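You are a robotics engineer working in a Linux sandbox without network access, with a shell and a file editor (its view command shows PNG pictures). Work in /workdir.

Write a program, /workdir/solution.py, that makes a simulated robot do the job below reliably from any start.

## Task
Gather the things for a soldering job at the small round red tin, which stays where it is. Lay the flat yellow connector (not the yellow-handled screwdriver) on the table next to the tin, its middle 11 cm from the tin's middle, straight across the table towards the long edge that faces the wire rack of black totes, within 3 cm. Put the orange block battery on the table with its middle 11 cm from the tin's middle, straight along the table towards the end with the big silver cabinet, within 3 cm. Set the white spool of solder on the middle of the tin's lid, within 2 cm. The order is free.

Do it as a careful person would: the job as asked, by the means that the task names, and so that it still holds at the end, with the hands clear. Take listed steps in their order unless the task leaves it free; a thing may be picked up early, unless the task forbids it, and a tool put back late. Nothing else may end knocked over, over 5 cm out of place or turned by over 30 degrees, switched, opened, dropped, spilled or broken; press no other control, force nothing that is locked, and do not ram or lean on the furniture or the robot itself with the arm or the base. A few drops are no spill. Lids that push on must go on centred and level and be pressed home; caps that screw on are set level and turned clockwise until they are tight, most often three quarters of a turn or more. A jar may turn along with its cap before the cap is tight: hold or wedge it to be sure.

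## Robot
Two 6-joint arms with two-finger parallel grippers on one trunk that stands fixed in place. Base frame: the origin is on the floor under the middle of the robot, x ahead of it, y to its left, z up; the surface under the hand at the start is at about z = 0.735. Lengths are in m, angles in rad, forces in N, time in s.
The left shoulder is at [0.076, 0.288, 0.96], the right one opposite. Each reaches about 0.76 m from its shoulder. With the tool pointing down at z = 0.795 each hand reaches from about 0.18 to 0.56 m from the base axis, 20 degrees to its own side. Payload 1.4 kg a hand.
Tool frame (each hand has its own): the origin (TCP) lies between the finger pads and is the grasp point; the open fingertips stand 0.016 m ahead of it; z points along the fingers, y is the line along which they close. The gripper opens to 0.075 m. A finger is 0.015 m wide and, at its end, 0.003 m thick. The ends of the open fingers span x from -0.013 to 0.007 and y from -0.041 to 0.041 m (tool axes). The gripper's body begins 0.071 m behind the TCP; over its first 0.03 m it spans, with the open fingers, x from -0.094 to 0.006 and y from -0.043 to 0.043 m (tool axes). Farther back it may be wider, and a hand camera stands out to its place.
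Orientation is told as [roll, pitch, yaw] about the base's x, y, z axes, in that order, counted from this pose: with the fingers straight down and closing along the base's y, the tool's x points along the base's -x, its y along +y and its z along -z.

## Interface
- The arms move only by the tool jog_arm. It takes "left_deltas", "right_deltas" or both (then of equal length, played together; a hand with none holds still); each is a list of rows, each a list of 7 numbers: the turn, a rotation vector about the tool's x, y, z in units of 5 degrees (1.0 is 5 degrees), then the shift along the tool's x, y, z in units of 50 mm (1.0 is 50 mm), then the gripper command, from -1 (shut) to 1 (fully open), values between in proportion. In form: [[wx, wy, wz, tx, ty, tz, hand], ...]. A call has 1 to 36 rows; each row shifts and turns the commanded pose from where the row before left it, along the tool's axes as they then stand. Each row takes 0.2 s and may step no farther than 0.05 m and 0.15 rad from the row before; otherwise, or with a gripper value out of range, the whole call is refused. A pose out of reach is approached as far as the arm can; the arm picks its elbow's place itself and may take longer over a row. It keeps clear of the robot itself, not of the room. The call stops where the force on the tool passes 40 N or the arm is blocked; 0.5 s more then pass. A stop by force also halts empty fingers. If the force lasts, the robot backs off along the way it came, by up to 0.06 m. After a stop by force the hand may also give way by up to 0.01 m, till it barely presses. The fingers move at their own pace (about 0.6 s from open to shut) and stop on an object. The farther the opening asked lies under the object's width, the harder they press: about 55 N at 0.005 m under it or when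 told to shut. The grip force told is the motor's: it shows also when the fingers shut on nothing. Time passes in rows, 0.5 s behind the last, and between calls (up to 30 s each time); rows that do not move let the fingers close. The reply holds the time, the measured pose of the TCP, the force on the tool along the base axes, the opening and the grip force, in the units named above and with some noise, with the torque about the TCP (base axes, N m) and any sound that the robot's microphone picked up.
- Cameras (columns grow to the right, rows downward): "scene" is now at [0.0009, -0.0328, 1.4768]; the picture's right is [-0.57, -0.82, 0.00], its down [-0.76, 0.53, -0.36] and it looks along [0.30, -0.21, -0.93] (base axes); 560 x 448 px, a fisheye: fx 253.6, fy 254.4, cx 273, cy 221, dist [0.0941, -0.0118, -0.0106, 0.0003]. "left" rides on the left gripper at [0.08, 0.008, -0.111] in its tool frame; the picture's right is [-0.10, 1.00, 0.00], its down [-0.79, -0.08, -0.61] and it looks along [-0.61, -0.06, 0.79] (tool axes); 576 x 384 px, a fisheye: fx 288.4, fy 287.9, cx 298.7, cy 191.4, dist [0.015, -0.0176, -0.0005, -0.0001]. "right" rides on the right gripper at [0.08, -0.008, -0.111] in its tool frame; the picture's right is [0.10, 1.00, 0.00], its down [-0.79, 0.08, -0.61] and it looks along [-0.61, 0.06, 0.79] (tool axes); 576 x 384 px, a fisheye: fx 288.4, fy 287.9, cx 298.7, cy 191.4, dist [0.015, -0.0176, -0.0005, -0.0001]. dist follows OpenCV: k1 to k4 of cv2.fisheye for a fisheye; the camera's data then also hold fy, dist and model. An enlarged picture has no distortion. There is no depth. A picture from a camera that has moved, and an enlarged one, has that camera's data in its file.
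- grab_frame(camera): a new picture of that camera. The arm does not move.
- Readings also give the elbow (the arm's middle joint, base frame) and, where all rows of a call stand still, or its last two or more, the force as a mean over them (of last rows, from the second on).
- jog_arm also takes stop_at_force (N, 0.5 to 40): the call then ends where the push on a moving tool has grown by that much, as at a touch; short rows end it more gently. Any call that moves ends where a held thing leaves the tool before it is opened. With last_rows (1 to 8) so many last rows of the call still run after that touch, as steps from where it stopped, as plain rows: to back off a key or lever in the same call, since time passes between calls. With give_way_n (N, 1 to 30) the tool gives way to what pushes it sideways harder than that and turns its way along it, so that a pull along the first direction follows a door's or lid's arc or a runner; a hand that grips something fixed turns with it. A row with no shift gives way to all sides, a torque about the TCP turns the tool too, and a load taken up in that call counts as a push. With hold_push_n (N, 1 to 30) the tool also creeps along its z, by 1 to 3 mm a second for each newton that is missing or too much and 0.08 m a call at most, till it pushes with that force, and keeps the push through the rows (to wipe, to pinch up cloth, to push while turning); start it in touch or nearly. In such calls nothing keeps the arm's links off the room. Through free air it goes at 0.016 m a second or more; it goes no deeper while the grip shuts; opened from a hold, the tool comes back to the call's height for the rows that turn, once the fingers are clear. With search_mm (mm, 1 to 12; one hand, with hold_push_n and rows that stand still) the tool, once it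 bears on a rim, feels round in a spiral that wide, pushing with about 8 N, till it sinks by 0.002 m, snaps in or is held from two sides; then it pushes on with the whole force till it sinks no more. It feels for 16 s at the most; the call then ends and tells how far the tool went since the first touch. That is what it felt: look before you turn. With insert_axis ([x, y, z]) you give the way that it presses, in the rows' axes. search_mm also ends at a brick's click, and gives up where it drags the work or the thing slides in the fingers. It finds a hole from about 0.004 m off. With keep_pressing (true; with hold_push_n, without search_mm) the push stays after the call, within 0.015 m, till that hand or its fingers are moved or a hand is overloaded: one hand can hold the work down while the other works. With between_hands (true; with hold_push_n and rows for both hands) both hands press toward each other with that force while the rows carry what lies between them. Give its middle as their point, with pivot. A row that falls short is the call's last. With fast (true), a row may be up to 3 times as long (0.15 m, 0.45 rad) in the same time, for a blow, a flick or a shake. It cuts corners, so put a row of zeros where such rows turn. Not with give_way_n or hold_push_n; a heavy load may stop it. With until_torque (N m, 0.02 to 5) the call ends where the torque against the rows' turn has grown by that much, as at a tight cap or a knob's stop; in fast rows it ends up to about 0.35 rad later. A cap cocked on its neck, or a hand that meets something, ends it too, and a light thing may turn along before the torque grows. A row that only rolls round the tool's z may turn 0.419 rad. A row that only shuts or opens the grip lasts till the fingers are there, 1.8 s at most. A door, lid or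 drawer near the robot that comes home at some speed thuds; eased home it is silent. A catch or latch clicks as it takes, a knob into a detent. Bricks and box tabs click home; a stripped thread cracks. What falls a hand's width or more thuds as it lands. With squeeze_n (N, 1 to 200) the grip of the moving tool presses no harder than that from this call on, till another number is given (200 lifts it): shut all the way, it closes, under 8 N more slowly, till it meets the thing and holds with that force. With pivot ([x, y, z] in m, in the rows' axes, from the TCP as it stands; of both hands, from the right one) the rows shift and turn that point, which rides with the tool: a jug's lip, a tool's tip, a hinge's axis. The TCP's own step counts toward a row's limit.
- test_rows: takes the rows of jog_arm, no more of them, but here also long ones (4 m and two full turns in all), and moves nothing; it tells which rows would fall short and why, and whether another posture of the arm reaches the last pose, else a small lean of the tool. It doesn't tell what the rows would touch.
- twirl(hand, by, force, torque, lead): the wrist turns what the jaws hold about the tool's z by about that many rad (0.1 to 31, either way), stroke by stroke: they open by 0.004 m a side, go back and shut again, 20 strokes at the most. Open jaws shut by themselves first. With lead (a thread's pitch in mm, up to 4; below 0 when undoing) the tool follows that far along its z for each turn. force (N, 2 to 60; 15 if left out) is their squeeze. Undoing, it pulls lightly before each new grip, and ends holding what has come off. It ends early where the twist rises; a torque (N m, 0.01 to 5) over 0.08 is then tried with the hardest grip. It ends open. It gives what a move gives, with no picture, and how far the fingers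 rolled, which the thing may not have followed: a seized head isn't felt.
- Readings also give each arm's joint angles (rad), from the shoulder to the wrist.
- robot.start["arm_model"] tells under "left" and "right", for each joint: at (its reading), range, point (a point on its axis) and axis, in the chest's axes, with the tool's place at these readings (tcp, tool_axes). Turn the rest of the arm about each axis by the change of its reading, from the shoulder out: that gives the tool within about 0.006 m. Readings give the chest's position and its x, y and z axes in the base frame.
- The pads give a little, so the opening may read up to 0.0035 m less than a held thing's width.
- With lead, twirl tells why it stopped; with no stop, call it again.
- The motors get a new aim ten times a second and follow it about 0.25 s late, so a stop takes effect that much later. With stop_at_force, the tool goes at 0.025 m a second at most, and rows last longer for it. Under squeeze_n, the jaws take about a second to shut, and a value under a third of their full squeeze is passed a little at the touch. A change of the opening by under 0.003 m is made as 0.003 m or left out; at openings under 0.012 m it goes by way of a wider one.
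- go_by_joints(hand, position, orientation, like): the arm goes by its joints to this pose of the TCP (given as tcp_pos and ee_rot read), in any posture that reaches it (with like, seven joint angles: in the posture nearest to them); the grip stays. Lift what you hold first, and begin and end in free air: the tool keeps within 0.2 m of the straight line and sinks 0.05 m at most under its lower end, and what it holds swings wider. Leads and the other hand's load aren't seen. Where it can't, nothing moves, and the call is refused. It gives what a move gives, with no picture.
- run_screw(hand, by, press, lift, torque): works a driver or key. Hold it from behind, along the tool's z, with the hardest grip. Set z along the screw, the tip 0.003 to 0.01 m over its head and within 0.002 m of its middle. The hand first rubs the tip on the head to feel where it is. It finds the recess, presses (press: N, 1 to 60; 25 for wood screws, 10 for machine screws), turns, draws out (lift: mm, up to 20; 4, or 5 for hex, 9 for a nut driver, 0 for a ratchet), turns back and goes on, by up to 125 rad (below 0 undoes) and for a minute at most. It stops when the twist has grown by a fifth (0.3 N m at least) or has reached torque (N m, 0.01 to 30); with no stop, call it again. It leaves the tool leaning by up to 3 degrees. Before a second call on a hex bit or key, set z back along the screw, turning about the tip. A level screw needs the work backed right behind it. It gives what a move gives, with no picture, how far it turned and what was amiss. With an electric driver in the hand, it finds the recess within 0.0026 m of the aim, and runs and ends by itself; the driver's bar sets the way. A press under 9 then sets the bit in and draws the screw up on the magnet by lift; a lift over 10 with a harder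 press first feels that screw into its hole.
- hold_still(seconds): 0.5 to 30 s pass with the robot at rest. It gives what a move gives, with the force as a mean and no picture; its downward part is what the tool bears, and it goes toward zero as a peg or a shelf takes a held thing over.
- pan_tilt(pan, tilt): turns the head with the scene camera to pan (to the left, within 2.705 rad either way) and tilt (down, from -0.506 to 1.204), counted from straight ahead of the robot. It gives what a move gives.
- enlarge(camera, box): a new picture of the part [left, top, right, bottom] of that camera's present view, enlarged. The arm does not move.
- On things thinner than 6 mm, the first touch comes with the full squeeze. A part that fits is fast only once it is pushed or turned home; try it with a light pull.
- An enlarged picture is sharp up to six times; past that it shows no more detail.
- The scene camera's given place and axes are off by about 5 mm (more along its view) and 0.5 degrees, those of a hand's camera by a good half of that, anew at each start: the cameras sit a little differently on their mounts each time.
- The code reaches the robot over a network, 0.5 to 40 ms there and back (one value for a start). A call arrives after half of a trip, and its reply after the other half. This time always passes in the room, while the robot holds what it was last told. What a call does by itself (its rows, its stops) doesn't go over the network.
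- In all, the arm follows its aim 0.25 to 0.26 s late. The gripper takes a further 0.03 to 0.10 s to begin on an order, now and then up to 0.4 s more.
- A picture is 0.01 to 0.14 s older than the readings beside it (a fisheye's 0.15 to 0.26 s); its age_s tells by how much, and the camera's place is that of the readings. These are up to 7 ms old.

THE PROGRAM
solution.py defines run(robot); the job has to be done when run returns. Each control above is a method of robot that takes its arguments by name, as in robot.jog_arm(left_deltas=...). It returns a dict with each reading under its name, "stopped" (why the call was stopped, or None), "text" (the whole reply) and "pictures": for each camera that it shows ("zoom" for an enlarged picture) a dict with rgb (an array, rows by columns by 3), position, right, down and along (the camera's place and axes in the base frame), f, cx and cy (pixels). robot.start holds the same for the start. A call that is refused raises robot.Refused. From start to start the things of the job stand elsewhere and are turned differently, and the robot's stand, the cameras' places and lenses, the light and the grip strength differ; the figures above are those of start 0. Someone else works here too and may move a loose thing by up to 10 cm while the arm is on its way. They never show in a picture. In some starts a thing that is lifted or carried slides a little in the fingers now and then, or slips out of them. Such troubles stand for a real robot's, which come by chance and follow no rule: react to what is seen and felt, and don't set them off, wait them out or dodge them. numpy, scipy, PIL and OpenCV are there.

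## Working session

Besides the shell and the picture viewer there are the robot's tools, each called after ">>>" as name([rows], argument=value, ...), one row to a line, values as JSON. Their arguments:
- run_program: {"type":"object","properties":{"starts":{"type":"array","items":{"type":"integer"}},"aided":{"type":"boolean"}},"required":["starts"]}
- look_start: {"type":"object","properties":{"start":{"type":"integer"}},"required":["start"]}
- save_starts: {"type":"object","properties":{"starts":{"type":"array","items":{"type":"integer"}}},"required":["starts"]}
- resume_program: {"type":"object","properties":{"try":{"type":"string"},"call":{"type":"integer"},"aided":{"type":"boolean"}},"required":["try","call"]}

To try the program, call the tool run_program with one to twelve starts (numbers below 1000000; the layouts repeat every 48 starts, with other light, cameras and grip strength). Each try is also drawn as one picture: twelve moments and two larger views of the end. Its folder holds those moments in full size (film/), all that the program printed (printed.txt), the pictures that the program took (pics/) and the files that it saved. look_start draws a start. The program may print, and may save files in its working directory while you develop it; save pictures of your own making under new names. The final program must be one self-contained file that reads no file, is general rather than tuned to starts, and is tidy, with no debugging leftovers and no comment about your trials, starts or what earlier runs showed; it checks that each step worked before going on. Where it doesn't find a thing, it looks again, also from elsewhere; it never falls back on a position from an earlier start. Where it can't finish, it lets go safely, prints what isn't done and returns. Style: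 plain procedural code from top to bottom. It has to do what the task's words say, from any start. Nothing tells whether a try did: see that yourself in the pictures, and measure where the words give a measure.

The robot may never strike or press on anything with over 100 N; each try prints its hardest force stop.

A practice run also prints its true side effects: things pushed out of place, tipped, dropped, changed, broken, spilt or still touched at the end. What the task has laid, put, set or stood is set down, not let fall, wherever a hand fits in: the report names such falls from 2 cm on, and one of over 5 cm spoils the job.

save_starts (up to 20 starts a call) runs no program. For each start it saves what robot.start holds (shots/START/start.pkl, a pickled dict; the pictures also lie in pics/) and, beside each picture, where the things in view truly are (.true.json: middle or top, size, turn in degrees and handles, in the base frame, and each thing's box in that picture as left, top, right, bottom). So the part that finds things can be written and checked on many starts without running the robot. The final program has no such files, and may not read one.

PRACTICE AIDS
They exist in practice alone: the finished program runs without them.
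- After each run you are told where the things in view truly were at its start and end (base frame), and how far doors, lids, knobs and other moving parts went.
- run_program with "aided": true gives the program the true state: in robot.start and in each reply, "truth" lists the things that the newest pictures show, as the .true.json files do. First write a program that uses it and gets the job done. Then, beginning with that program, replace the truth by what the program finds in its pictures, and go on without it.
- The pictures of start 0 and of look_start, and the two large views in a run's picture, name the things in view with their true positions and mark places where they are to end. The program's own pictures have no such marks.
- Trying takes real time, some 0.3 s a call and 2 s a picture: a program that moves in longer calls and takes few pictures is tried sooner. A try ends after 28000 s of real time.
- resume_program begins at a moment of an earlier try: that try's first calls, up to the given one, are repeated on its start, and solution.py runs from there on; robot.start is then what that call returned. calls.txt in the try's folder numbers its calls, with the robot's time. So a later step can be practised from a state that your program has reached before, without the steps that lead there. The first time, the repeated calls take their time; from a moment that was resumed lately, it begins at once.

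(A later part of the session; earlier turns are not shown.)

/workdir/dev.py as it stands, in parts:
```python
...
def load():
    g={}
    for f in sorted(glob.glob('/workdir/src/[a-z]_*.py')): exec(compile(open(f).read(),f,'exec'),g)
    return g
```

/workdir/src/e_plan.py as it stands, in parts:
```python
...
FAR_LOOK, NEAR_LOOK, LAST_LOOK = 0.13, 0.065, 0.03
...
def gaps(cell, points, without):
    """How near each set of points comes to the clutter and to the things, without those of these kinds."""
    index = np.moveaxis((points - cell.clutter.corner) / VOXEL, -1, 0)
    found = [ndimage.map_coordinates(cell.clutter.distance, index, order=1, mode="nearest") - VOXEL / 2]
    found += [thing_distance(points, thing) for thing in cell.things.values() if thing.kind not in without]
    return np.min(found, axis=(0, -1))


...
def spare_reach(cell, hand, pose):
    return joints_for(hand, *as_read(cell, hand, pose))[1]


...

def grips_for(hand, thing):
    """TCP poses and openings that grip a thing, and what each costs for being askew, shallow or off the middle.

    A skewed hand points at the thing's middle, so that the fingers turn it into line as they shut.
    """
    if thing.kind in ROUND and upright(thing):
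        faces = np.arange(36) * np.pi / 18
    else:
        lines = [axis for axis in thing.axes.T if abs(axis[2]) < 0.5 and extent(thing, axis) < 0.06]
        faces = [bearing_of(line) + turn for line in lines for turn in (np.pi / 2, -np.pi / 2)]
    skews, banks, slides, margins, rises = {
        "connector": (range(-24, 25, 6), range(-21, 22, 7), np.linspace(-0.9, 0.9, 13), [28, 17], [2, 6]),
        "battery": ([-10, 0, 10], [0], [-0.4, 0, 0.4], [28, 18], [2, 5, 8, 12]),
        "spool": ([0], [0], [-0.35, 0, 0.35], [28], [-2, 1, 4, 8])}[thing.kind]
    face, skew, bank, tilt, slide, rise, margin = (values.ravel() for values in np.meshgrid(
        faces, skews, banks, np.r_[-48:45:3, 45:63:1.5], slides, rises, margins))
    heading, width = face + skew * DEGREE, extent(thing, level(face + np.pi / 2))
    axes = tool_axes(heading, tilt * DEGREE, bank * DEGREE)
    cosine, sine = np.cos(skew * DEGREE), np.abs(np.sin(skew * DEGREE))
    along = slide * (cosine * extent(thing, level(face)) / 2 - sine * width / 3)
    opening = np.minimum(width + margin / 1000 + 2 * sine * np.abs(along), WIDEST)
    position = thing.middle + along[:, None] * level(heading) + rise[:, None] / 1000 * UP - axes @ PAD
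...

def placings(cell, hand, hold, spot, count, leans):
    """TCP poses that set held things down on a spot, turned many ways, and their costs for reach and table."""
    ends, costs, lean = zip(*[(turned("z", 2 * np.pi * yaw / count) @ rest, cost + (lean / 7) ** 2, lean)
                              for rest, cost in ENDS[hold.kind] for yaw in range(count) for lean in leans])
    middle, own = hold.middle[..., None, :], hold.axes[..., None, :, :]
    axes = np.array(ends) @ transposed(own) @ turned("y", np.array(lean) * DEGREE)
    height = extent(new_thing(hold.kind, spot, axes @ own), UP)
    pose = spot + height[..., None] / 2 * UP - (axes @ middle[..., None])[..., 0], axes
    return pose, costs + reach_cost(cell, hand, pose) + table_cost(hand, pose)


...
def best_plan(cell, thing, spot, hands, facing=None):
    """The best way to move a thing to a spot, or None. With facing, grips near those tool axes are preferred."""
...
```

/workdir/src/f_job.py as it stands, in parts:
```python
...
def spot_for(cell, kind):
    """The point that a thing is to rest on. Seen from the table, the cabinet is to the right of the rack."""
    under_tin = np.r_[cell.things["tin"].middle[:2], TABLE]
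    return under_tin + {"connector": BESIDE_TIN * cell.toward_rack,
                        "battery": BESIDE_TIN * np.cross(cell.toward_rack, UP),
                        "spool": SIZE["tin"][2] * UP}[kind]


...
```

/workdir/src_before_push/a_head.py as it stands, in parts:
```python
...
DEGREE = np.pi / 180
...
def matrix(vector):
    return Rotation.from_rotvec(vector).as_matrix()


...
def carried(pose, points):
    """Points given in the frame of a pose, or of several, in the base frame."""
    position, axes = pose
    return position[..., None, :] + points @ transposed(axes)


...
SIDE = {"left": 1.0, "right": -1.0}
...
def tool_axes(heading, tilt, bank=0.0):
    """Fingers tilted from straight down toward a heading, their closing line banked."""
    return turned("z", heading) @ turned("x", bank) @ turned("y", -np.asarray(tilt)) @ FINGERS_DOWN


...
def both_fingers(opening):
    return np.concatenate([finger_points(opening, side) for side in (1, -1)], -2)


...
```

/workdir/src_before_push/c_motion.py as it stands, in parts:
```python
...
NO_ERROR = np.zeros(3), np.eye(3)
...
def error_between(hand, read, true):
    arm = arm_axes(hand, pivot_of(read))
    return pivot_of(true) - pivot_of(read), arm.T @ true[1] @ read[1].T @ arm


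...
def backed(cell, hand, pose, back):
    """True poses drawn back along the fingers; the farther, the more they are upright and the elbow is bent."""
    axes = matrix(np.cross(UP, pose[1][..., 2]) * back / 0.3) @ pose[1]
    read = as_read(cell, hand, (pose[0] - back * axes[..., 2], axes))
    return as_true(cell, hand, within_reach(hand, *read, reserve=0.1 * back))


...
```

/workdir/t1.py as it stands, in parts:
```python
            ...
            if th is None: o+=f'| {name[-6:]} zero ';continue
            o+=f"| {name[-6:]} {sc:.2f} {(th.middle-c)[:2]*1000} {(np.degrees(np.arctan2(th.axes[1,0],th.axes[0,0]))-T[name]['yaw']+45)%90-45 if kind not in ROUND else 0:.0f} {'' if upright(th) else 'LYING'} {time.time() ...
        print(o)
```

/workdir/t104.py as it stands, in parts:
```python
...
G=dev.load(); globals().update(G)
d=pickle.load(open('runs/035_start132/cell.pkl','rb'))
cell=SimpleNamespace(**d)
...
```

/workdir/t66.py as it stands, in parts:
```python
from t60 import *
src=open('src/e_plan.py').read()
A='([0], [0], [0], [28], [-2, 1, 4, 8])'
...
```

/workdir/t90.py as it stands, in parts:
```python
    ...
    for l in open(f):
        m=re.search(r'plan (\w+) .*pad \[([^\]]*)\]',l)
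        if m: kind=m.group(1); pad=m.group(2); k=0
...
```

```bash
cd /workdir && cat > t105.py <<'E'
import dev, numpy as np, pickle, glob, time, re, sys
from types import SimpleNamespace
from multiprocessing import Pool
G=dev.load(); globals().update(G)
d=pickle.load(open('runs/035_start132/cell.pkl','rb'))
def vec(s): return np.array([float(x) for x in s.split()])
def case(run):
    L=open(f'runs/{run}/notes.txt').read().splitlines()
    i=[k for k,l in enumerate(L) if 'pushed 1' in l][0]
    tin=[vec(re.search(r'\[([^\]]*)\] yaw',l).group(1))/1000 for l in L[i:] if 'find scene tin' in l][0]
    j=[k for k,l in enumerate(L) if k>i and '  error' in l][0]
    m=re.findall(r'\[([^\]]*)\]',L[j]); 
    pl=[l for l in L[i:j] if 'plan spool left' in l]
    return tin,vec(m[1])/1000,vec(m[2])*DEGREE
src=open('src/e_plan.py').read()
f=src[src.index('def grips_for'):src.index('def placings')]
VAR={'now':f,
 'faces72':f.replace('np.arange(36) * np.pi / 18','np.arange(72) * np.pi / 36'),
 'faces72 bank':f.replace('np.arange(36) * np.pi / 18','np.arange(72) * np.pi / 36').replace('"spool": ([0], [0],','"spool": ([0], [-10, 0, 10],'),
 'faces144':f.replace('np.arange(36) * np.pi / 18','np.arange(144) * np.pi / 72'),
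}
def job(a):
    run,v=a
    exec(VAR[v],G)
    tin,sh,rot=case(run)
    cell=SimpleNamespace(**pickle.loads(pickle.dumps(d))); cell.failed=[]
    off=tin-cell.things['tin'].middle; cell.clutter.corner=cell.clutter.corner+off*[1,1,0]
    for t in cell.things.values(): t.middle=t.middle+off*[1,1,0]
    th=cell.things['spool']; th.middle[:2]=tin[:2]+[.086,.04]
    cell.error={h:NO_ERROR for h in SIDE}
    ax=tool_axes(-40*DEGREE,60*DEGREE); true=backed(cell,'left',(th.middle+[0,0,.014],ax),FAR_LOOK)
    cell.error['left']=error_between('left',true,(true[0]+sh,matrix(rot)@true[1]))
    o=f'{run} {v:13s} {(sh-np.r_[tin[:2]-[.64,0],0])*1000}'
    t0=time.time()
    for y in (.032,.036,.04,.044):
        th.middle[:2]=tin[:2]+[.086,y]
        p=best_plan(cell,th,spot_for(cell,'spool'),['left'])
        if p:
            g=gaps(cell,carried(p.grip,both_fingers(p.opening)),['spool'])
            o+=f' | {p.cost:5.1f} g{g*1000:4.1f} s{spare_reach(cell,"left",p.grip)*1000:4.1f} b{np.degrees(np.arcsin(p.grip[1][2,1])):3.0f}'
        else: o+=' |'+' '*23
    return o+f' {time.time()-t0:.1f}s'
runs=['073_start36','073_start132','073_start324','073_start372','074_start84','074_start228','074_start276']
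import os; print(os.cpu_count())
with Pool(4) as P: print('\n'.join(P.map(job,[(r,v) for r in runs for v in VAR])))
E
OMP_NUM_THREADS=1 python t105.py
```

```text
2
073_start36 now           [-6.9  7.2 -5. ] |                        |                        |  15.1 g 3.1 s 6.3 b  0 |  11.3 g 7.0 s 7.5 b  0 2.4s
073_start36 faces72       [-6.9  7.2 -5. ] |  23.1 g 1.7 s 1.9 b  0 |  18.1 g 5.3 s 3.0 b  0 |  15.0 g 8.9 s 4.0 b  0 |  11.3 g 7.0 s 7.5 b  0 4.1s
073_start36 faces72 bank  [-6.9  7.2 -5. ] |  22.5 g 3.0 s 4.9 b-10 |  18.1 g 5.3 s 3.0 b  0 |  15.0 g 8.9 s 4.0 b  0 |  11.3 g 7.0 s 7.5 b  0 8.2s
073_start36 faces144      [-6.9  7.2 -5. ] |  23.1 g 1.7 s 1.9 b  0 |  17.9 g 2.6 s 6.2 b  0 |  14.0 g 6.2 s 7.3 b  0 |  11.3 g 7.0 s 7.5 b  0 6.2s
073_start132 now           [ 1.2  0.9 -8.2] |  17.1 g 7.2 s 2.8 b  0 |  15.1 g10.1 s 3.7 b  0 |  13.7 g 3.1 s14.9 b  0 |  10.5 g 7.0 s16.0 b  0 4.4s
073_start132 faces72       [ 1.2  0.9 -8.2] |  16.7 g 1.7 s 6.6 b  0 |  12.5 g 5.2 s 7.6 b  0 |  10.2 g 8.8 s 8.6 b  0 |   9.4 g12.2 s 9.7 b  0 5.9s
073_start132 faces72 bank  [ 1.2  0.9 -8.2] |  16.7 g 1.7 s 6.6 b  0 |  12.5 g 5.2 s 7.6 b  0 |  10.2 g 8.8 s 8.6 b  0 |   9.4 g12.2 s 9.7 b  0 10.1s
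073_start132 faces144      [ 1.2  0.9 -8.2] |  15.8 g 4.4 s 6.7 b  0 |  12.5 g 5.2 s 7.6 b  0 |  10.2 g 8.8 s 8.6 b  0 |   9.4 g12.2 s 9.7 b  0 9.0s
073_start324 now           [ 2.3  0.1 -9. ] |  16.0 g 7.2 s 3.8 b  0 |  14.2 g10.1 s 4.7 b  0 |  13.2 g12.4 s 5.7 b  0 |  10.4 g 3.2 s 7.8 b  0 4.1s
073_start324 faces72       [ 2.3  0.1 -9. ] |  16.0 g 7.2 s 3.8 b  0 |  12.2 g 5.2 s 8.7 b  0 |  10.0 g 8.8 s 9.7 b  0 |   9.4 g12.2 s10.7 b  0 6.0s
073_start324 faces72 bank  [ 2.3  0.1 -9. ] |  16.0 g 7.2 s 3.8 b  0 |  12.2 g 5.2 s 8.7 b  0 |  10.0 g 8.8 s 9.7 b  0 |   9.4 g12.2 s10.7 b  0 10.2s
073_start324 faces144      [ 2.3  0.1 -9. ] |  15.3 g 4.4 s 7.8 b  0 |  12.2 g 5.2 s 8.7 b  0 |  10.0 g 8.8 s 9.7 b  0 |   9.4 g12.2 s10.7 b  0 9.2s
073_start372 now           [-3.1 -0.4 -5.4] |                        |  28.3 g 1.6 s 2.0 b  0 |  13.8 g 3.1 s12.6 b  0 |  10.6 g 7.0 s13.7 b  0 3.1s
073_start372 faces72       [-3.1 -0.4 -5.4] |  18.1 g 1.7 s 8.1 b  0 |  13.8 g 5.2 s 5.3 b  0 |  11.1 g 8.8 s 6.4 b  0 |  10.1 g12.2 s 7.4 b  0 5.2s
073_start372 faces72 bank  [-3.1 -0.4 -5.4] |  18.1 g 1.7 s 8.1 b  0 |  13.8 g 5.2 s 5.3 b  0 |  11.1 g 8.8 s 6.4 b  0 |  10.1 g12.2 s 7.4 b  0 10.0s
073_start372 faces144      [-3.1 -0.4 -5.4] |  17.4 g 4.4 s 4.4 b  0 |  13.8 g 5.2 s 5.3 b  0 |  11.1 g 8.8 s 6.4 b  0 |   9.7 g 9.8 s10.7 b  0 8.9s
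074_start84 now           [-4.3  5.2 -4.8] |                        |                        |  14.1 g 3.1 s 8.8 b  0 |  10.8 g 7.0 s 9.9 b  0 2.6s
074_start84 faces72       [-4.3  5.2 -4.8] |  20.3 g 1.7 s 4.4 b  0 |  15.8 g 5.3 s 5.4 b  0 |  13.2 g 8.9 s 6.5 b  0 |  10.8 g 7.0 s 9.9 b  0 4.2s
074_start84 faces72 bank  [-4.3  5.2 -4.8] |  20.3 g 1.7 s 4.4 b  0 |  15.8 g 5.3 s 5.4 b  0 |  13.2 g 8.9 s 6.5 b  0 |  10.8 g 7.0 s 9.9 b  0 9.0s
074_start84 faces144      [-4.3  5.2 -4.8] |  20.3 g 1.7 s 4.4 b  0 |  15.8 g 5.3 s 5.4 b  0 |  12.7 g 6.2 s 6.0 b  0 |  10.5 g 9.8 s 7.0 b  0 7.0s
074_start228 now           [ 0.6  0.2 -8. ] |  15.8 g 7.2 s 4.0 b  0 |  14.0 g10.1 s 5.0 b  0 |  13.0 g12.4 s 5.9 b  0 |  10.3 g 3.2 s 8.0 b  0 3.7s
074_start228 faces72       [ 0.6  0.2 -8. ] |  15.8 g 7.2 s 4.0 b  0 |  12.1 g 5.2 s 8.9 b  0 |  10.0 g 8.8 s 9.9 b  0 |   9.4 g12.2 s10.9 b  0 6.5s
074_start228 faces72 bank  [ 0.6  0.2 -8. ] |  15.8 g 7.2 s 4.0 b  0 |  12.1 g 5.2 s 8.9 b  0 |  10.0 g 8.8 s 9.9 b  0 |   9.4 g12.2 s10.9 b  0 9.8s
074_start228 faces144      [ 0.6  0.2 -8. ] |  15.2 g 4.4 s 8.0 b  0 |  12.1 g 5.2 s 8.9 b  0 |  10.0 g 8.8 s 9.9 b  0 |   9.3 g 6.1 s 5.3 b  0 5.6s
074_start276 now           [ 0.2  6.9 -9.9] |                        |  16.4 g10.1 s 2.5 b  0 |  13.8 g 3.1 s13.4 b  0 |  10.6 g 7.0 s14.5 b  0 3.0s
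074_start276 faces72       [ 0.2  6.9 -9.9] |  17.6 g 1.7 s 5.2 b  0 |  13.2 g 5.2 s 6.3 b  0 |  10.6 g 8.8 s 7.3 b  0 |   9.7 g12.2 s 8.4 b  0 3.9s
074_start276 faces72 bank  [ 0.2  6.9 -9.9] |  17.6 g 1.7 s 5.2 b  0 |  13.2 g 5.2 s 6.3 b  0 |  10.6 g 8.8 s 7.3 b  0 |   9.7 g12.2 s 8.4 b  0 7.6s
074_start276 faces144      [ 0.2  6.9 -9.9] |  16.6 g 4.4 s 5.4 b  0 |  13.2 g 5.2 s 6.3 b  0 |  10.6 g 8.8 s 7.3 b  0 |   9.7 g 9.8 s11.6 b  0 4.4s
```

```bash
cd /workdir && ls && wc -l src/*.py src_before_push/*.py && diff -r src src_before_push | head -300
```

```text
build.py
cal1.py
camerr.py
chk.py
col.py
dbg_01_edge.jpg
dbg_02_bare.jpg
dbg_03_heights.jpg
dbg_04_edge.jpg
dbg_05_bare.jpg
dbg_06_heights.jpg
dbg_07_edge.jpg
dbg_08_bare.jpg
dbg_09_heights.jpg
dbg_10_edge.jpg
dbg_11_bare.jpg
dbg_12_heights.jpg
dev.py
e1.py
e2.py
e3.py
ed.py
explib.py
farplan.py
final_072.py
grid.py
hv.py
kin.py
lg.py
nt.sh
nt2.sh
off.py
pairs.pkl
pairs2.pkl
pics
plate_pts.pkl
raw.py
rep.py
res.py
runs
sg.py
shots
solution.py
src
src_before_far
src_before_plate2
src_before_push
src_before_search
src_before_swing
src_before_width
st1.py
start0
starts.pkl
sv.py
t1.py
t10.py
t100.py
t101.py
t102.py
t103.py
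t104.py
t105.py
t11.py
t12.py
t13.py
t14.py
t15.py
t16.py
t17.py
t18.py
t19.py
t2.py
t20.py
t21.py
t22.py
t23.py
t24.py
t3.py
t30.py
t31.py
t32.py
t4.py
t40.py
t41.py
t42.py
t43.py
t44.py
t45.py
t5.py
t50.py
t51.py
t52.py
t53.py
t54.py
t55.py
t56.py
t57.py
t6.py
t60.py
t61.py
t62.py
t63.py
t64.py
t65.py
t66.py
t67.py
t68.py
t69.py
t7.py
t70.py
t71.py
t72.py
t73.py
t74.py
t75.py
t76.py
t77.py
t78.py
t79.py
t8.py
t80.py
t81.py
t82.py
t83.py
t84.py
t85.py
t9.py
t90.py
t91.py
t92.py
t93.py
t94.py
t95.py
t96.py
tab.py
unused.py
vis0.py
x_data.py
x_drag.py
x_drag2.py
x_look.py
x_open.py
x_plate.py
x_resume.py
x_sing.py
x_sink.py
x_survey.py
x_swung.py
   281 src/a_head.py
   299 src/b_vision.py
   200 src/c_motion.py
   302 src/d_survey.py
   300 src/e_plan.py
   410 src/f_job.py
   135 src/z_dev.py
   281 src_before_push/a_head.py
   299 src_before_push/b_vision.py
   200 src_before_push/c_motion.py
   302 src_before_push/d_survey.py
   250 src_before_push/e_plan.py
   380 src_before_push/f_job.py
   135 src_before_push/z_dev.py
  3774 total
diff -r src/e_plan.py src_before_push/e_plan.py
11d10
< RUN_UP = 0.015
248,249c247
<                 best = SimpleNamespace(planner=best_plan, hand=hand, grip=pose, hold=hold, opening=opening,
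<                                        spot=spot, cost=cost)
---
>                 best = SimpleNamespace(hand=hand, grip=pose, hold=hold, opening=opening, spot=spot, cost=cost)
252,299d249
<     return best
< 
< 
< def stroke_to(thing, spot):
<     """The hand's shift that first meets a thing and then pushes it to a spot."""
<     return (apart(spot, thing.middle) + RUN_UP) * level(bearing_of(spot - thing.middle))
< 
< 
< def best_push(cell, thing, spot, hands, facing=None):
<     """The best way to push a round thing to a spot, or None. The hand lies on its side and uses the lower fingertip."""
<     stroke, best = stroke_to(thing, spot), None
<     shifts = np.linspace(0, 1, 4)[:, None] * stroke
<     if gaps(cell, surface(thing) + shifts[:, None], [thing.kind]).min() < 0.01:
<         return None
<     skew, tilt, roll = np.radians(list(product(range(-30, 31, 5), range(40, 83, 3), np.r_[-100:-40:10, 50:101:10]))).T
<     fingertip = thing.middle + 0.008 * UP - (SIZE[thing.kind][0] / 2 + RUN_UP) * stroke / length(stroke)
<     for hand in hands:
<         axes = tool_axes(bearing_of(thing.middle - SHOULDER[hand]) + skew, tilt) @ turned("z", roll)
<         position = fingertip - 0.016 * axes[..., 2] + np.sign(axes[:, 2:, 1]) * WIDEST / 2 * axes[..., 1]
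<         cost = np.max([reach_cost(cell, hand, (position + shift, axes)) for shift in shifts], 0)
<         cost = cost + table_cost(hand, (position, axes), WIDEST) + (0 if facing is None else turning_cost(axes, facing))
<         keep = np.argsort(cost)[:np.clip(np.isfinite(cost).sum(), 1, 600)]
<         pose, cost = picked((position, axes), keep), cost[keep]
<         cost = cost + shortfall(thing_distance(carried(pose, both_fingers(WIDEST)), thing).min(-1), 0.005, 0.009)
<         cost = cost + column_cost(cell, hand, pose, WIDEST, thing.kind, np.linspace(NEAR_LOOK + 0.02, FAR_LOOK, 3))
<         cost = cost + np.max([room_cost(cell, hand, (pose[0] + shift, pose[1]), WIDEST, thing.kind)
<                               for shift in shifts], 0)
<         pose, cost = picked(pose, cost.argmin()), cost.min()
<         path = joint_path(hand, *way_in(cell, hand, backed(cell, hand, pose, FAR_LOOK)))
<         cost = cost + room_cost(cell, hand, path, WIDEST, None, 0.02).max()
<         if cost < (best.cost if best else np.inf):
<             best = SimpleNamespace(planner=best_push, hand=hand, grip=pose, hold=hold_of(thing, pose), opening=WIDEST,
<                                    spot=spot, cost=cost)
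<             best.note = (0, (pose[0] + stroke, pose[1]))  #dev
<     best and facing is not None and say('push', stroke * 1000, np.array([gaps(cell, carried(best.note[1], p), [thing.kind]) for p in (hand_points(best.hand), both_fingers(WIDEST))]) * 1000, tell_plan(cell, thing, best))  #dev
<     return best
< 
< 
< def best_freeing(cell, thing, spot, cost):
<     """The push across its way that brings the cost of moving a thing to a spot farthest below this one, or None."""
<     best = None
<     for distance, side, angle in product((0.05, 0.045, 0.04, 0.03, 0.02, 0.01), (1, -1), (75, 90, 105, 120)):
<         pushed = shifted(thing, distance * level(bearing_of(spot - thing.middle) + side * angle * DEGREE))
<         onward = best_plan(cell, pushed, spot, SIDE)
<         push = onward and onward.cost < cost and best_push(cell, thing, np.r_[pushed.middle[:2], TABLE], SIDE)
<         if push and onward.cost + push.cost / 2 < cost:
<             best, cost = push, onward.cost + push.cost / 2
<     say('freeing', cost, best and best.cost, best and (best.spot - thing.middle) * 1000)  #dev
diff -r src/f_job.py src_before_push/f_job.py
152c152
<     renewed = plan.planner(cell, cell.things[plan.hold.kind], plan.spot, [plan.hand], true_pose(cell, plan.hand)[1])
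---
>     renewed = best_plan(cell, cell.things[plan.hold.kind], plan.spot, [plan.hand], true_pose(cell, plan.hand)[1])
257,267d256
< def push_aside(cell, plan):
<     """Lower a fingertip beside a thing, push it to its spot, and draw back from it."""
<     hand, kind = plan.hand, plan.hold.kind
<     (position, axes), stroke = grip_pose(cell, plan), stroke_to(cell.things[kind], plan.spot)
<     ease(cell, hand, raised(cell, hand, (position, axes), 0.012), 0.004)
<     for part in 0, 0.25, 0.5, 0.75, 1, 0:
<         ease(cell, hand, (position + part * stroke, axes), 0.003)
<         say('  pushed', part, (true_pose(cell, hand)[0] - position - part * stroke) * 1000, truths(), cell.readings[hand + "_force"], level=1)  #dev
<     cell.things[kind].middle[:2] = plan.spot[:2]
< 
< 
296,301c285,287
<         if plan.planner is best_push:
<             push_aside(cell, plan)
<         else:
<             lower_round(cell, plan)
<             pick_up(cell, plan)
<             deliver(cell, plan)
---
>         lower_round(cell, plan)
>         pick_up(cell, plan)
>         deliver(cell, plan)
335,346d320
< def urgent_spool_plan(cell):
<     """A move for the spool if the tin makes it hard to get at, or None. Without a fair grip, it is pushed aside."""
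<     spool, spot = cell.things["spool"], spot_for(cell, "spool")
<     if not SIZE["tin"][0] < apart(spool.middle, spot) < 0.13:
<         return None
<     plan = best_plan(cell, spool, spot, SIDE)
<     cost = plan.cost if plan else np.inf
<     if cost > 14:
<         return best_freeing(cell, spool, spot, cost) or plan
<     return plan if cost > 4 else None
< 
< 
350,351c324
<     The spool could be knocked off the tin, so it goes last, unless it is in
<     the way, the others keep failing, or they could shut it in.
---
>     The spool could be knocked off the tin, so it goes last unless it is in the way or the others keep failing.
356,358d328
<     urgent = "spool" in kinds and not in_the_way and urgent_spool_plan(cell)
<     if urgent:
<         return urgent
```

```bash
cd /workdir && cat src/e_plan.py
```

```text
# ----------------------------------------------------------------- planning
#
# A "hold" is a thing as it lies in the tool frame. Costs grow from 0 where
# there is ample room to infinity where there is too little.

PAD = np.array([-0.004, 0.0, 0.007])
FAR_LOOK, NEAR_LOOK, LAST_LOOK = 0.13, 0.065, 0.03
STRETCHED = 0.01
RUN_UP = 0.015
CARRY_HEIGHTS = 0.06, 0.09, 0.12, 0.16

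# The ways each thing may be left, and what they cost.
ENDS = {"connector": [(np.eye(3), 0), (turned("x", np.pi), 0)],
        "spool": [(np.eye(3), 0), (turned("x", np.pi), 0)],
        "battery": [(np.eye(3), 0)] + [(turned("y", np.pi / 2) @ turned("z", quarter * np.pi / 2), 10)
                                       for quarter in range(4)]}


def shortfall(value, least, ample):
    return np.where(value < least, np.inf, (np.maximum(ample - value, 0) / (ample - least)) ** 2)


def hold_of(thing, pose):
    position, axes = pose
    middle = np.einsum("...i,...ij->...j", thing.middle - position, axes)
    return new_thing(thing.kind, middle, transposed(axes) @ thing.axes)


def closing_line(hold):
    """The line across a held thing along which the fingers press."""
    if hold.kind in ROUND:
        return np.eye(3)[1]
    line = hold.axes[:, np.abs(hold.axes[1]).argmax()]
    return line * np.sign(line[1])


def pinched(hold):
    """The hold once the fingers have pushed the thing to the middle between them."""
    line = closing_line(hold)
    return new_thing(hold.kind, hold.middle - [0, (hold.middle - PAD) @ line / line[1], 0], hold.axes)


def slid(hold, values):
    """The hold after the thing has shifted and turned between the pads."""
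    turn = matrix(values[3:])
    return new_thing(hold.kind, PAD + values[:3] + turn @ (hold.middle - PAD), turn @ hold.axes)


def swing_by(degrees):
    """Values for slid that swing a thing about the line between the pads."""
    return np.r_[0, 0, 0, 0, degrees * DEGREE, 0]


def held_thing(hold, pose):
    position, axes = pose
    return new_thing(hold.kind, position + axes @ hold.middle, axes @ hold.axes)


def pose_on(thing, hold):
    """The TCP pose that has this hold on a thing."""
    axes = thing.axes @ hold.axes.T
    return thing.middle - axes @ hold.middle, axes


def gaps(cell, points, without):
    """How near each set of points comes to the clutter and to the things, without those of these kinds."""
    index = np.moveaxis((points - cell.clutter.corner) / VOXEL, -1, 0)
    found = [ndimage.map_coordinates(cell.clutter.distance, index, order=1, mode="nearest") - VOXEL / 2]
    found += [thing_distance(points, thing) for thing in cell.things.values() if thing.kind not in without]
    return np.min(found, axis=(0, -1))


def body_gaps(points):
    """How near each set of points comes to the robot's body, less a small margin."""
    return np.min([box_distance(points, middle, np.eye(3), size) for middle, size in BODY], axis=(0, -1)) - 0.004


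def spare_reach(cell, hand, pose):
    return joints_for(hand, *as_read(cell, hand, pose))[1]


def reach_cost(cell, hand, pose):
    """For joints near the end of their range, and for a stretched arm, which swings."""
    joints, spare = joints_for(hand, *as_read(cell, hand, pose))
    margin = np.minimum(joints - LOWEST, HIGHEST - joints).min(-1)
    twisted = (joints[..., 5] - np.pi / 2) ** 2 + joints[..., 6] ** 2
    return (shortfall(spare, 0.0018, 0.04) + 5 * shortfall(spare, 0.0018, STRETCHED)
            + shortfall(margin, 0.03, 0.2) + 0.15 * twisted)


def heights_of(hand, pose, opening):
    """How high the hand's body and its lower fingertip are over the table."""
    position, axes = pose
    body, tips = ((axes[..., 2, :] @ points.T).min(-1) + position[..., 2] - TABLE
                  for points in (hand_points(hand), both_fingers(0.0)))
    return body, tips - opening / 2 * np.abs(axes[..., 2, 1])


def table_cost(hand, pose, opening=0.045):
    body, tips = heights_of(hand, pose, opening)
    return 3 * shortfall(body, -0.0001, 0.022) + 0.5 * shortfall(tips, -0.0001, 0.007)


def room_cost(cell, hand, pose, opening, kind, doubt=0.0):
    """For how near the hand and the arm, give or take a doubt, come to anything but the thing of this kind.

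    The robot keeps clear of itself by its readings, so there has to be room by these too.
    """
    links, read = pose_for(hand, joints_at(cell, hand, pose))[2], as_read(cell, hand, pose)
    body, fingers = (np.min([gaps(cell, carried(pose, points), [kind]), body_gaps(carried(pose, points)),
                             body_gaps(carried(read, points))], axis=0) - doubt
                     for points in (hand_points(hand), both_fingers(opening)))
    return (4 * shortfall(body, 0.0, 0.03) + 3 * shortfall(fingers, 0.0, 0.02)
            + 6 * shortfall(np.minimum(body, fingers), 0.0, 0.01)
            + 2 * shortfall(gaps(cell, links, [kind]) - doubt, 0.035, 0.065))


def column_cost(cell, hand, pose, opening, kind, backs=()):
    """For the room at these poses, above them, and drawn back from them; the hand is surer of its place lower down."""
    stations = [(raised(cell, hand, pose, rise), 0) for rise in (0, LAST_LOOK, NEAR_LOOK, 0.11)]
    stations += [(backed(cell, hand, pose, back), 0.3 * max(back - NEAR_LOOK, 0)) for back in backs]
    reached = np.isfinite([reach_cost(cell, hand, station) for station, _ in stations]).all(0)
    room = np.max([room_cost(cell, hand, station, opening, kind, doubt) for station, doubt in stations], 0)
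    return np.where(reached, room, np.inf)


def turning_cost(axes, other):
    """From 0 to 1 as two orientations differ."""
    return np.sqrt(np.maximum(3 - (axes * other).sum((-1, -2)), 0)) / 2


def grips_for(hand, thing):
    """TCP poses and openings that grip a thing, and what each costs for being askew, shallow or off the middle.

    A skewed hand points at the thing's middle, so that the fingers turn it into line as they shut.
    """
    if thing.kind in ROUND and upright(thing):
        faces = np.arange(36) * np.pi / 18
    else:
        lines = [axis for axis in thing.axes.T if abs(axis[2]) < 0.5 and extent(thing, axis) < 0.06]
        faces = [bearing_of(line) + turn for line in lines for turn in (np.pi / 2, -np.pi / 2)]
    skews, banks, slides, margins, rises = {
        "connector": (range(-24, 25, 6), range(-21, 22, 7), np.linspace(-0.9, 0.9, 13), [28, 17], [2, 6]),
        "battery": ([-10, 0, 10], [0], [-0.4, 0, 0.4], [28, 18], [2, 5, 8, 12]),
        "spool": ([0], [0], [-0.35, 0, 0.35], [28], [-2, 1, 4, 8])}[thing.kind]
    face, skew, bank, tilt, slide, rise, margin = (values.ravel() for values in np.meshgrid(
        faces, skews, banks, np.r_[-48:45:3, 45:63:1.5], slides, rises, margins))
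    heading, width = face + skew * DEGREE, extent(thing, level(face + np.pi / 2))
    axes = tool_axes(heading, tilt * DEGREE, bank * DEGREE)
    cosine, sine = np.cos(skew * DEGREE), np.abs(np.sin(skew * DEGREE))
    along = slide * (cosine * extent(thing, level(face)) / 2 - sine * width / 3)
    opening = np.minimum(width + margin / 1000 + 2 * sine * np.abs(along), WIDEST)
    position = thing.middle + along[:, None] * level(heading) + rise[:, None] / 1000 * UP - axes @ PAD
    position[:, 2] -= np.minimum(*heights_of(hand, (position, axes), opening)).clip(max=0)
    bite = thing.middle[2] + extent(thing, UP) / 2 - TABLE - heights_of(hand, (position, axes), -width)[1]
    cost = ((skew / 22) ** 2 * (1 + 3 * slide ** 2) + (bank / 16) ** 2 + ((tilt - 15) / 80) ** 2
            + 0.5 * slide ** 2 + 15 * np.abs(slide) ** 5 + 6 * shortfall(bite, 0.006, 0.015)
            + (rise - min(rises)) / 25 + 3 * width)
    if thing.kind in ROUND:
        cost = cost + 30 * slide ** 2 + (rise - min(rises)) / 6
    return (position, axes), opening, cost


def placings(cell, hand, hold, spot, count, leans):
    """TCP poses that set held things down on a spot, turned many ways, and their costs for reach and table."""
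    ends, costs, lean = zip(*[(turned("z", 2 * np.pi * yaw / count) @ rest, cost + (lean / 7) ** 2, lean)
                              for rest, cost in ENDS[hold.kind] for yaw in range(count) for lean in leans])
    middle, own = hold.middle[..., None, :], hold.axes[..., None, :, :]
    axes = np.array(ends) @ transposed(own) @ turned("y", np.array(lean) * DEGREE)
    height = extent(new_thing(hold.kind, spot, axes @ own), UP)
    pose = spot + height[..., None] / 2 * UP - (axes @ middle[..., None])[..., 0], axes
    return pose, costs + reach_cost(cell, hand, pose) + table_cost(hand, pose)


def best_placing(cell, hand, hold, spot, opening, start):
    """The best TCP pose to set a held thing down on a spot, coming from a pose, and its cost."""
    leans = np.unique(np.outer([-1, 1], [0, 4, 8, 14, 22, 32, 44] if hold.kind == "connector" else [0, 3]))
    pose, cost = placings(cell, hand, hold, spot, 36, leans)
    cost = cost + turning_cost(pose[1], start[1])
    best = np.argsort(cost)[:100]
    pose, cost = picked(pose, best), cost[best]
    beside = [hold.kind] + ["tin"] * int(spot[2] > TABLE)
    cost = cost + column_cost(cell, hand, pose, opening, hold.kind)
    cost = cost + 3 * shortfall(gaps(cell, carried(pose, surface(hold)), beside), 0.002, 0.02)
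    return picked(pose, cost.argmin()), cost.min()


def best_carry(cell, hand, hold, start, end):
    """The poses over the start and the end between which a thing is best carried, and the cost.

    There should be room for the thing to swing down in the fingers.
    """
    swung = np.concatenate([surface(slid(hold, swing_by(degrees))) for degrees in (-45, 45)])
    options = []
    for height in CARRY_HEIGHTS:
        bottoms = [carried(pose, surface(hold))[:, 2].min() for pose in (start, end)]
        over = [raised(cell, hand, pose, max(TABLE + height - bottom, least))
                for pose, bottom, least in zip((start, end), bottoms, (0, 0.045))]
        path = joint_path(hand, *(joints_for(hand, *pose)[0] for pose in over))
        load = carried(path, surface(hold))
        cost = (room_cost(cell, hand, path, extent(hold, np.eye(3)[1]), hold.kind, 0.004) + table_cost(hand, path)
                + 4 * shortfall(np.minimum(gaps(cell, load, [hold.kind]), load[..., 2].min(-1) - TABLE), 0.008, 0.04)
                + 1.5 * shortfall(gaps(cell, carried(path, swung), [hold.kind]).clip(0), -0.001, 0.03))
        options.append((over, cost.max() + 6 * height))
    return min(options, key=lambda option: option[1])


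def best_grips(cell, hand, thing, spot, facing):
    """The most promising grips of a hand for moving a thing to a spot: their cost, pose and opening."""
    pose, opening, cost = grips_for(hand, thing)
    cost = cost + reach_cost(cell, hand, pose) + table_cost(hand, pose, opening)
    if facing is not None:
        cost = cost + 2 * turning_cost(pose[1], facing)
    for failed in cell.failed:
        if failed.hand == hand and failed.hold.kind == thing.kind:
            unlike = turning_cost(pose[1], failed.grip[1]) / 0.1 + length(pose[0] - failed.grip[0]) / 0.02
            cost = cost + 1 + 2 / (1 + unlike ** 2)

    keep = np.argsort(cost)[:np.clip(np.isfinite(cost).sum(), 1, 8000)]
    pose, opening, cost = picked(pose, keep), opening[keep], cost[keep]
    cost = cost + shortfall(thing_distance(carried(pose, both_fingers(opening)), thing).min(-1), 0.004, 0.014)
    onward = placings(cell, hand, hold_of(thing, pose), spot, 12, [0])[1].min(-1)

    keep = np.argsort(cost + onward + room_cost(cell, hand, pose, opening, thing.kind))[:600]
    pose, opening, cost, onward = picked(pose, keep), opening[keep], cost[keep], onward[keep]
    cost = cost + 3 * shortfall(gaps(cell, carried(pose, both_fingers(0.0)), [thing.kind]), -0.004, 0.012)
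    cost = cost + column_cost(cell, hand, pose, opening, thing.kind, np.linspace(NEAR_LOOK + 0.02, FAR_LOOK, 3))
    return [(cost[i], picked(pose, i), opening[i]) for i in np.argsort(cost + onward)[np.arange(15) ** 2 % len(cost)]
            if np.isfinite(cost[i] + onward[i])]


def best_plan(cell, thing, spot, hands, facing=None):
    """The best way to move a thing to a spot, or None. With facing, grips near those tool axes are preferred."""
    best = None
    for hand in hands:
        for cost, pose, opening in best_grips(cell, hand, thing, spot, facing):
            if best and cost > best.cost:
                continue
            hold = hold_of(thing, pose)
            end, placing_cost = best_placing(cell, hand, hold, spot, opening, pose)
            path = joint_path(hand, *way_in(cell, hand, backed(cell, hand, pose, FAR_LOOK)))
            cost = cost + placing_cost + room_cost(cell, hand, path, WIDEST, None, 0.02).max()
            if cost < (best.cost if best else np.inf):
                cost = cost + best_carry(cell, hand, hold, pose, end)[1]
            if cost < (best.cost if best else np.inf):
                best = SimpleNamespace(planner=best_plan, hand=hand, grip=pose, hold=hold, opening=opening,
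                                       spot=spot, cost=cost)
                best.note = (placing_cost, end)  #dev
    say('plan', thing.kind, best and tell_plan(cell, thing, best))  #dev
    return best


def stroke_to(thing, spot):
    """The hand's shift that first meets a thing and then pushes it to a spot."""
    return (apart(spot, thing.middle) + RUN_UP) * level(bearing_of(spot - thing.middle))


def best_push(cell, thing, spot, hands, facing=None):
    """The best way to push a round thing to a spot, or None. The hand lies on its side and uses the lower fingertip."""
    stroke, best = stroke_to(thing, spot), None
    shifts = np.linspace(0, 1, 4)[:, None] * stroke
    if gaps(cell, surface(thing) + shifts[:, None], [thing.kind]).min() < 0.01:
        return None
    skew, tilt, roll = np.radians(list(product(range(-30, 31, 5), range(40, 83, 3), np.r_[-100:-40:10, 50:101:10]))).T
    fingertip = thing.middle + 0.008 * UP - (SIZE[thing.kind][0] / 2 + RUN_UP) * stroke / length(stroke)
    for hand in hands:
        axes = tool_axes(bearing_of(thing.middle - SHOULDER[hand]) + skew, tilt) @ turned("z", roll)
        position = fingertip - 0.016 * axes[..., 2] + np.sign(axes[:, 2:, 1]) * WIDEST / 2 * axes[..., 1]
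        cost = np.max([reach_cost(cell, hand, (position + shift, axes)) for shift in shifts], 0)
        cost = cost + table_cost(hand, (position, axes), WIDEST) + (0 if facing is None else turning_cost(axes, facing))
        keep = np.argsort(cost)[:np.clip(np.isfinite(cost).sum(), 1, 600)]
        pose, cost = picked((position, axes), keep), cost[keep]
        cost = cost + shortfall(thing_distance(carried(pose, both_fingers(WIDEST)), thing).min(-1), 0.005, 0.009)
        cost = cost + column_cost(cell, hand, pose, WIDEST, thing.kind, np.linspace(NEAR_LOOK + 0.02, FAR_LOOK, 3))
        cost = cost + np.max([room_cost(cell, hand, (pose[0] + shift, pose[1]), WIDEST, thing.kind)
                              for shift in shifts], 0)
        pose, cost = picked(pose, cost.argmin()), cost.min()
        path = joint_path(hand, *way_in(cell, hand, backed(cell, hand, pose, FAR_LOOK)))
        cost = cost + room_cost(cell, hand, path, WIDEST, None, 0.02).max()
        if cost < (best.cost if best else np.inf):
            best = SimpleNamespace(planner=best_push, hand=hand, grip=pose, hold=hold_of(thing, pose), opening=WIDEST,
                                   spot=spot, cost=cost)
            best.note = (0, (pose[0] + stroke, pose[1]))  #dev
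    best and facing is not None and say('push', stroke * 1000, np.array([gaps(cell, carried(best.note[1], p), [thing.kind]) for p in (hand_points(best.hand), both_fingers(WIDEST))]) * 1000, tell_plan(cell, thing, best))  #dev
    return best


def best_freeing(cell, thing, spot, cost):
    """The push across its way that brings the cost of moving a thing to a spot farthest below this one, or None."""
    best = None
    for distance, side, angle in product((0.05, 0.045, 0.04, 0.03, 0.02, 0.01), (1, -1), (75, 90, 105, 120)):
        pushed = shifted(thing, distance * level(bearing_of(spot - thing.middle) + side * angle * DEGREE))
        onward = best_plan(cell, pushed, spot, SIDE)
        push = onward and onward.cost < cost and best_push(cell, thing, np.r_[pushed.middle[:2], TABLE], SIDE)
        if push and onward.cost + push.cost / 2 < cost:
            best, cost = push, onward.cost + push.cost / 2
    say('freeing', cost, best and best.cost, best and (best.spot - thing.middle) * 1000)  #dev
    return best
```

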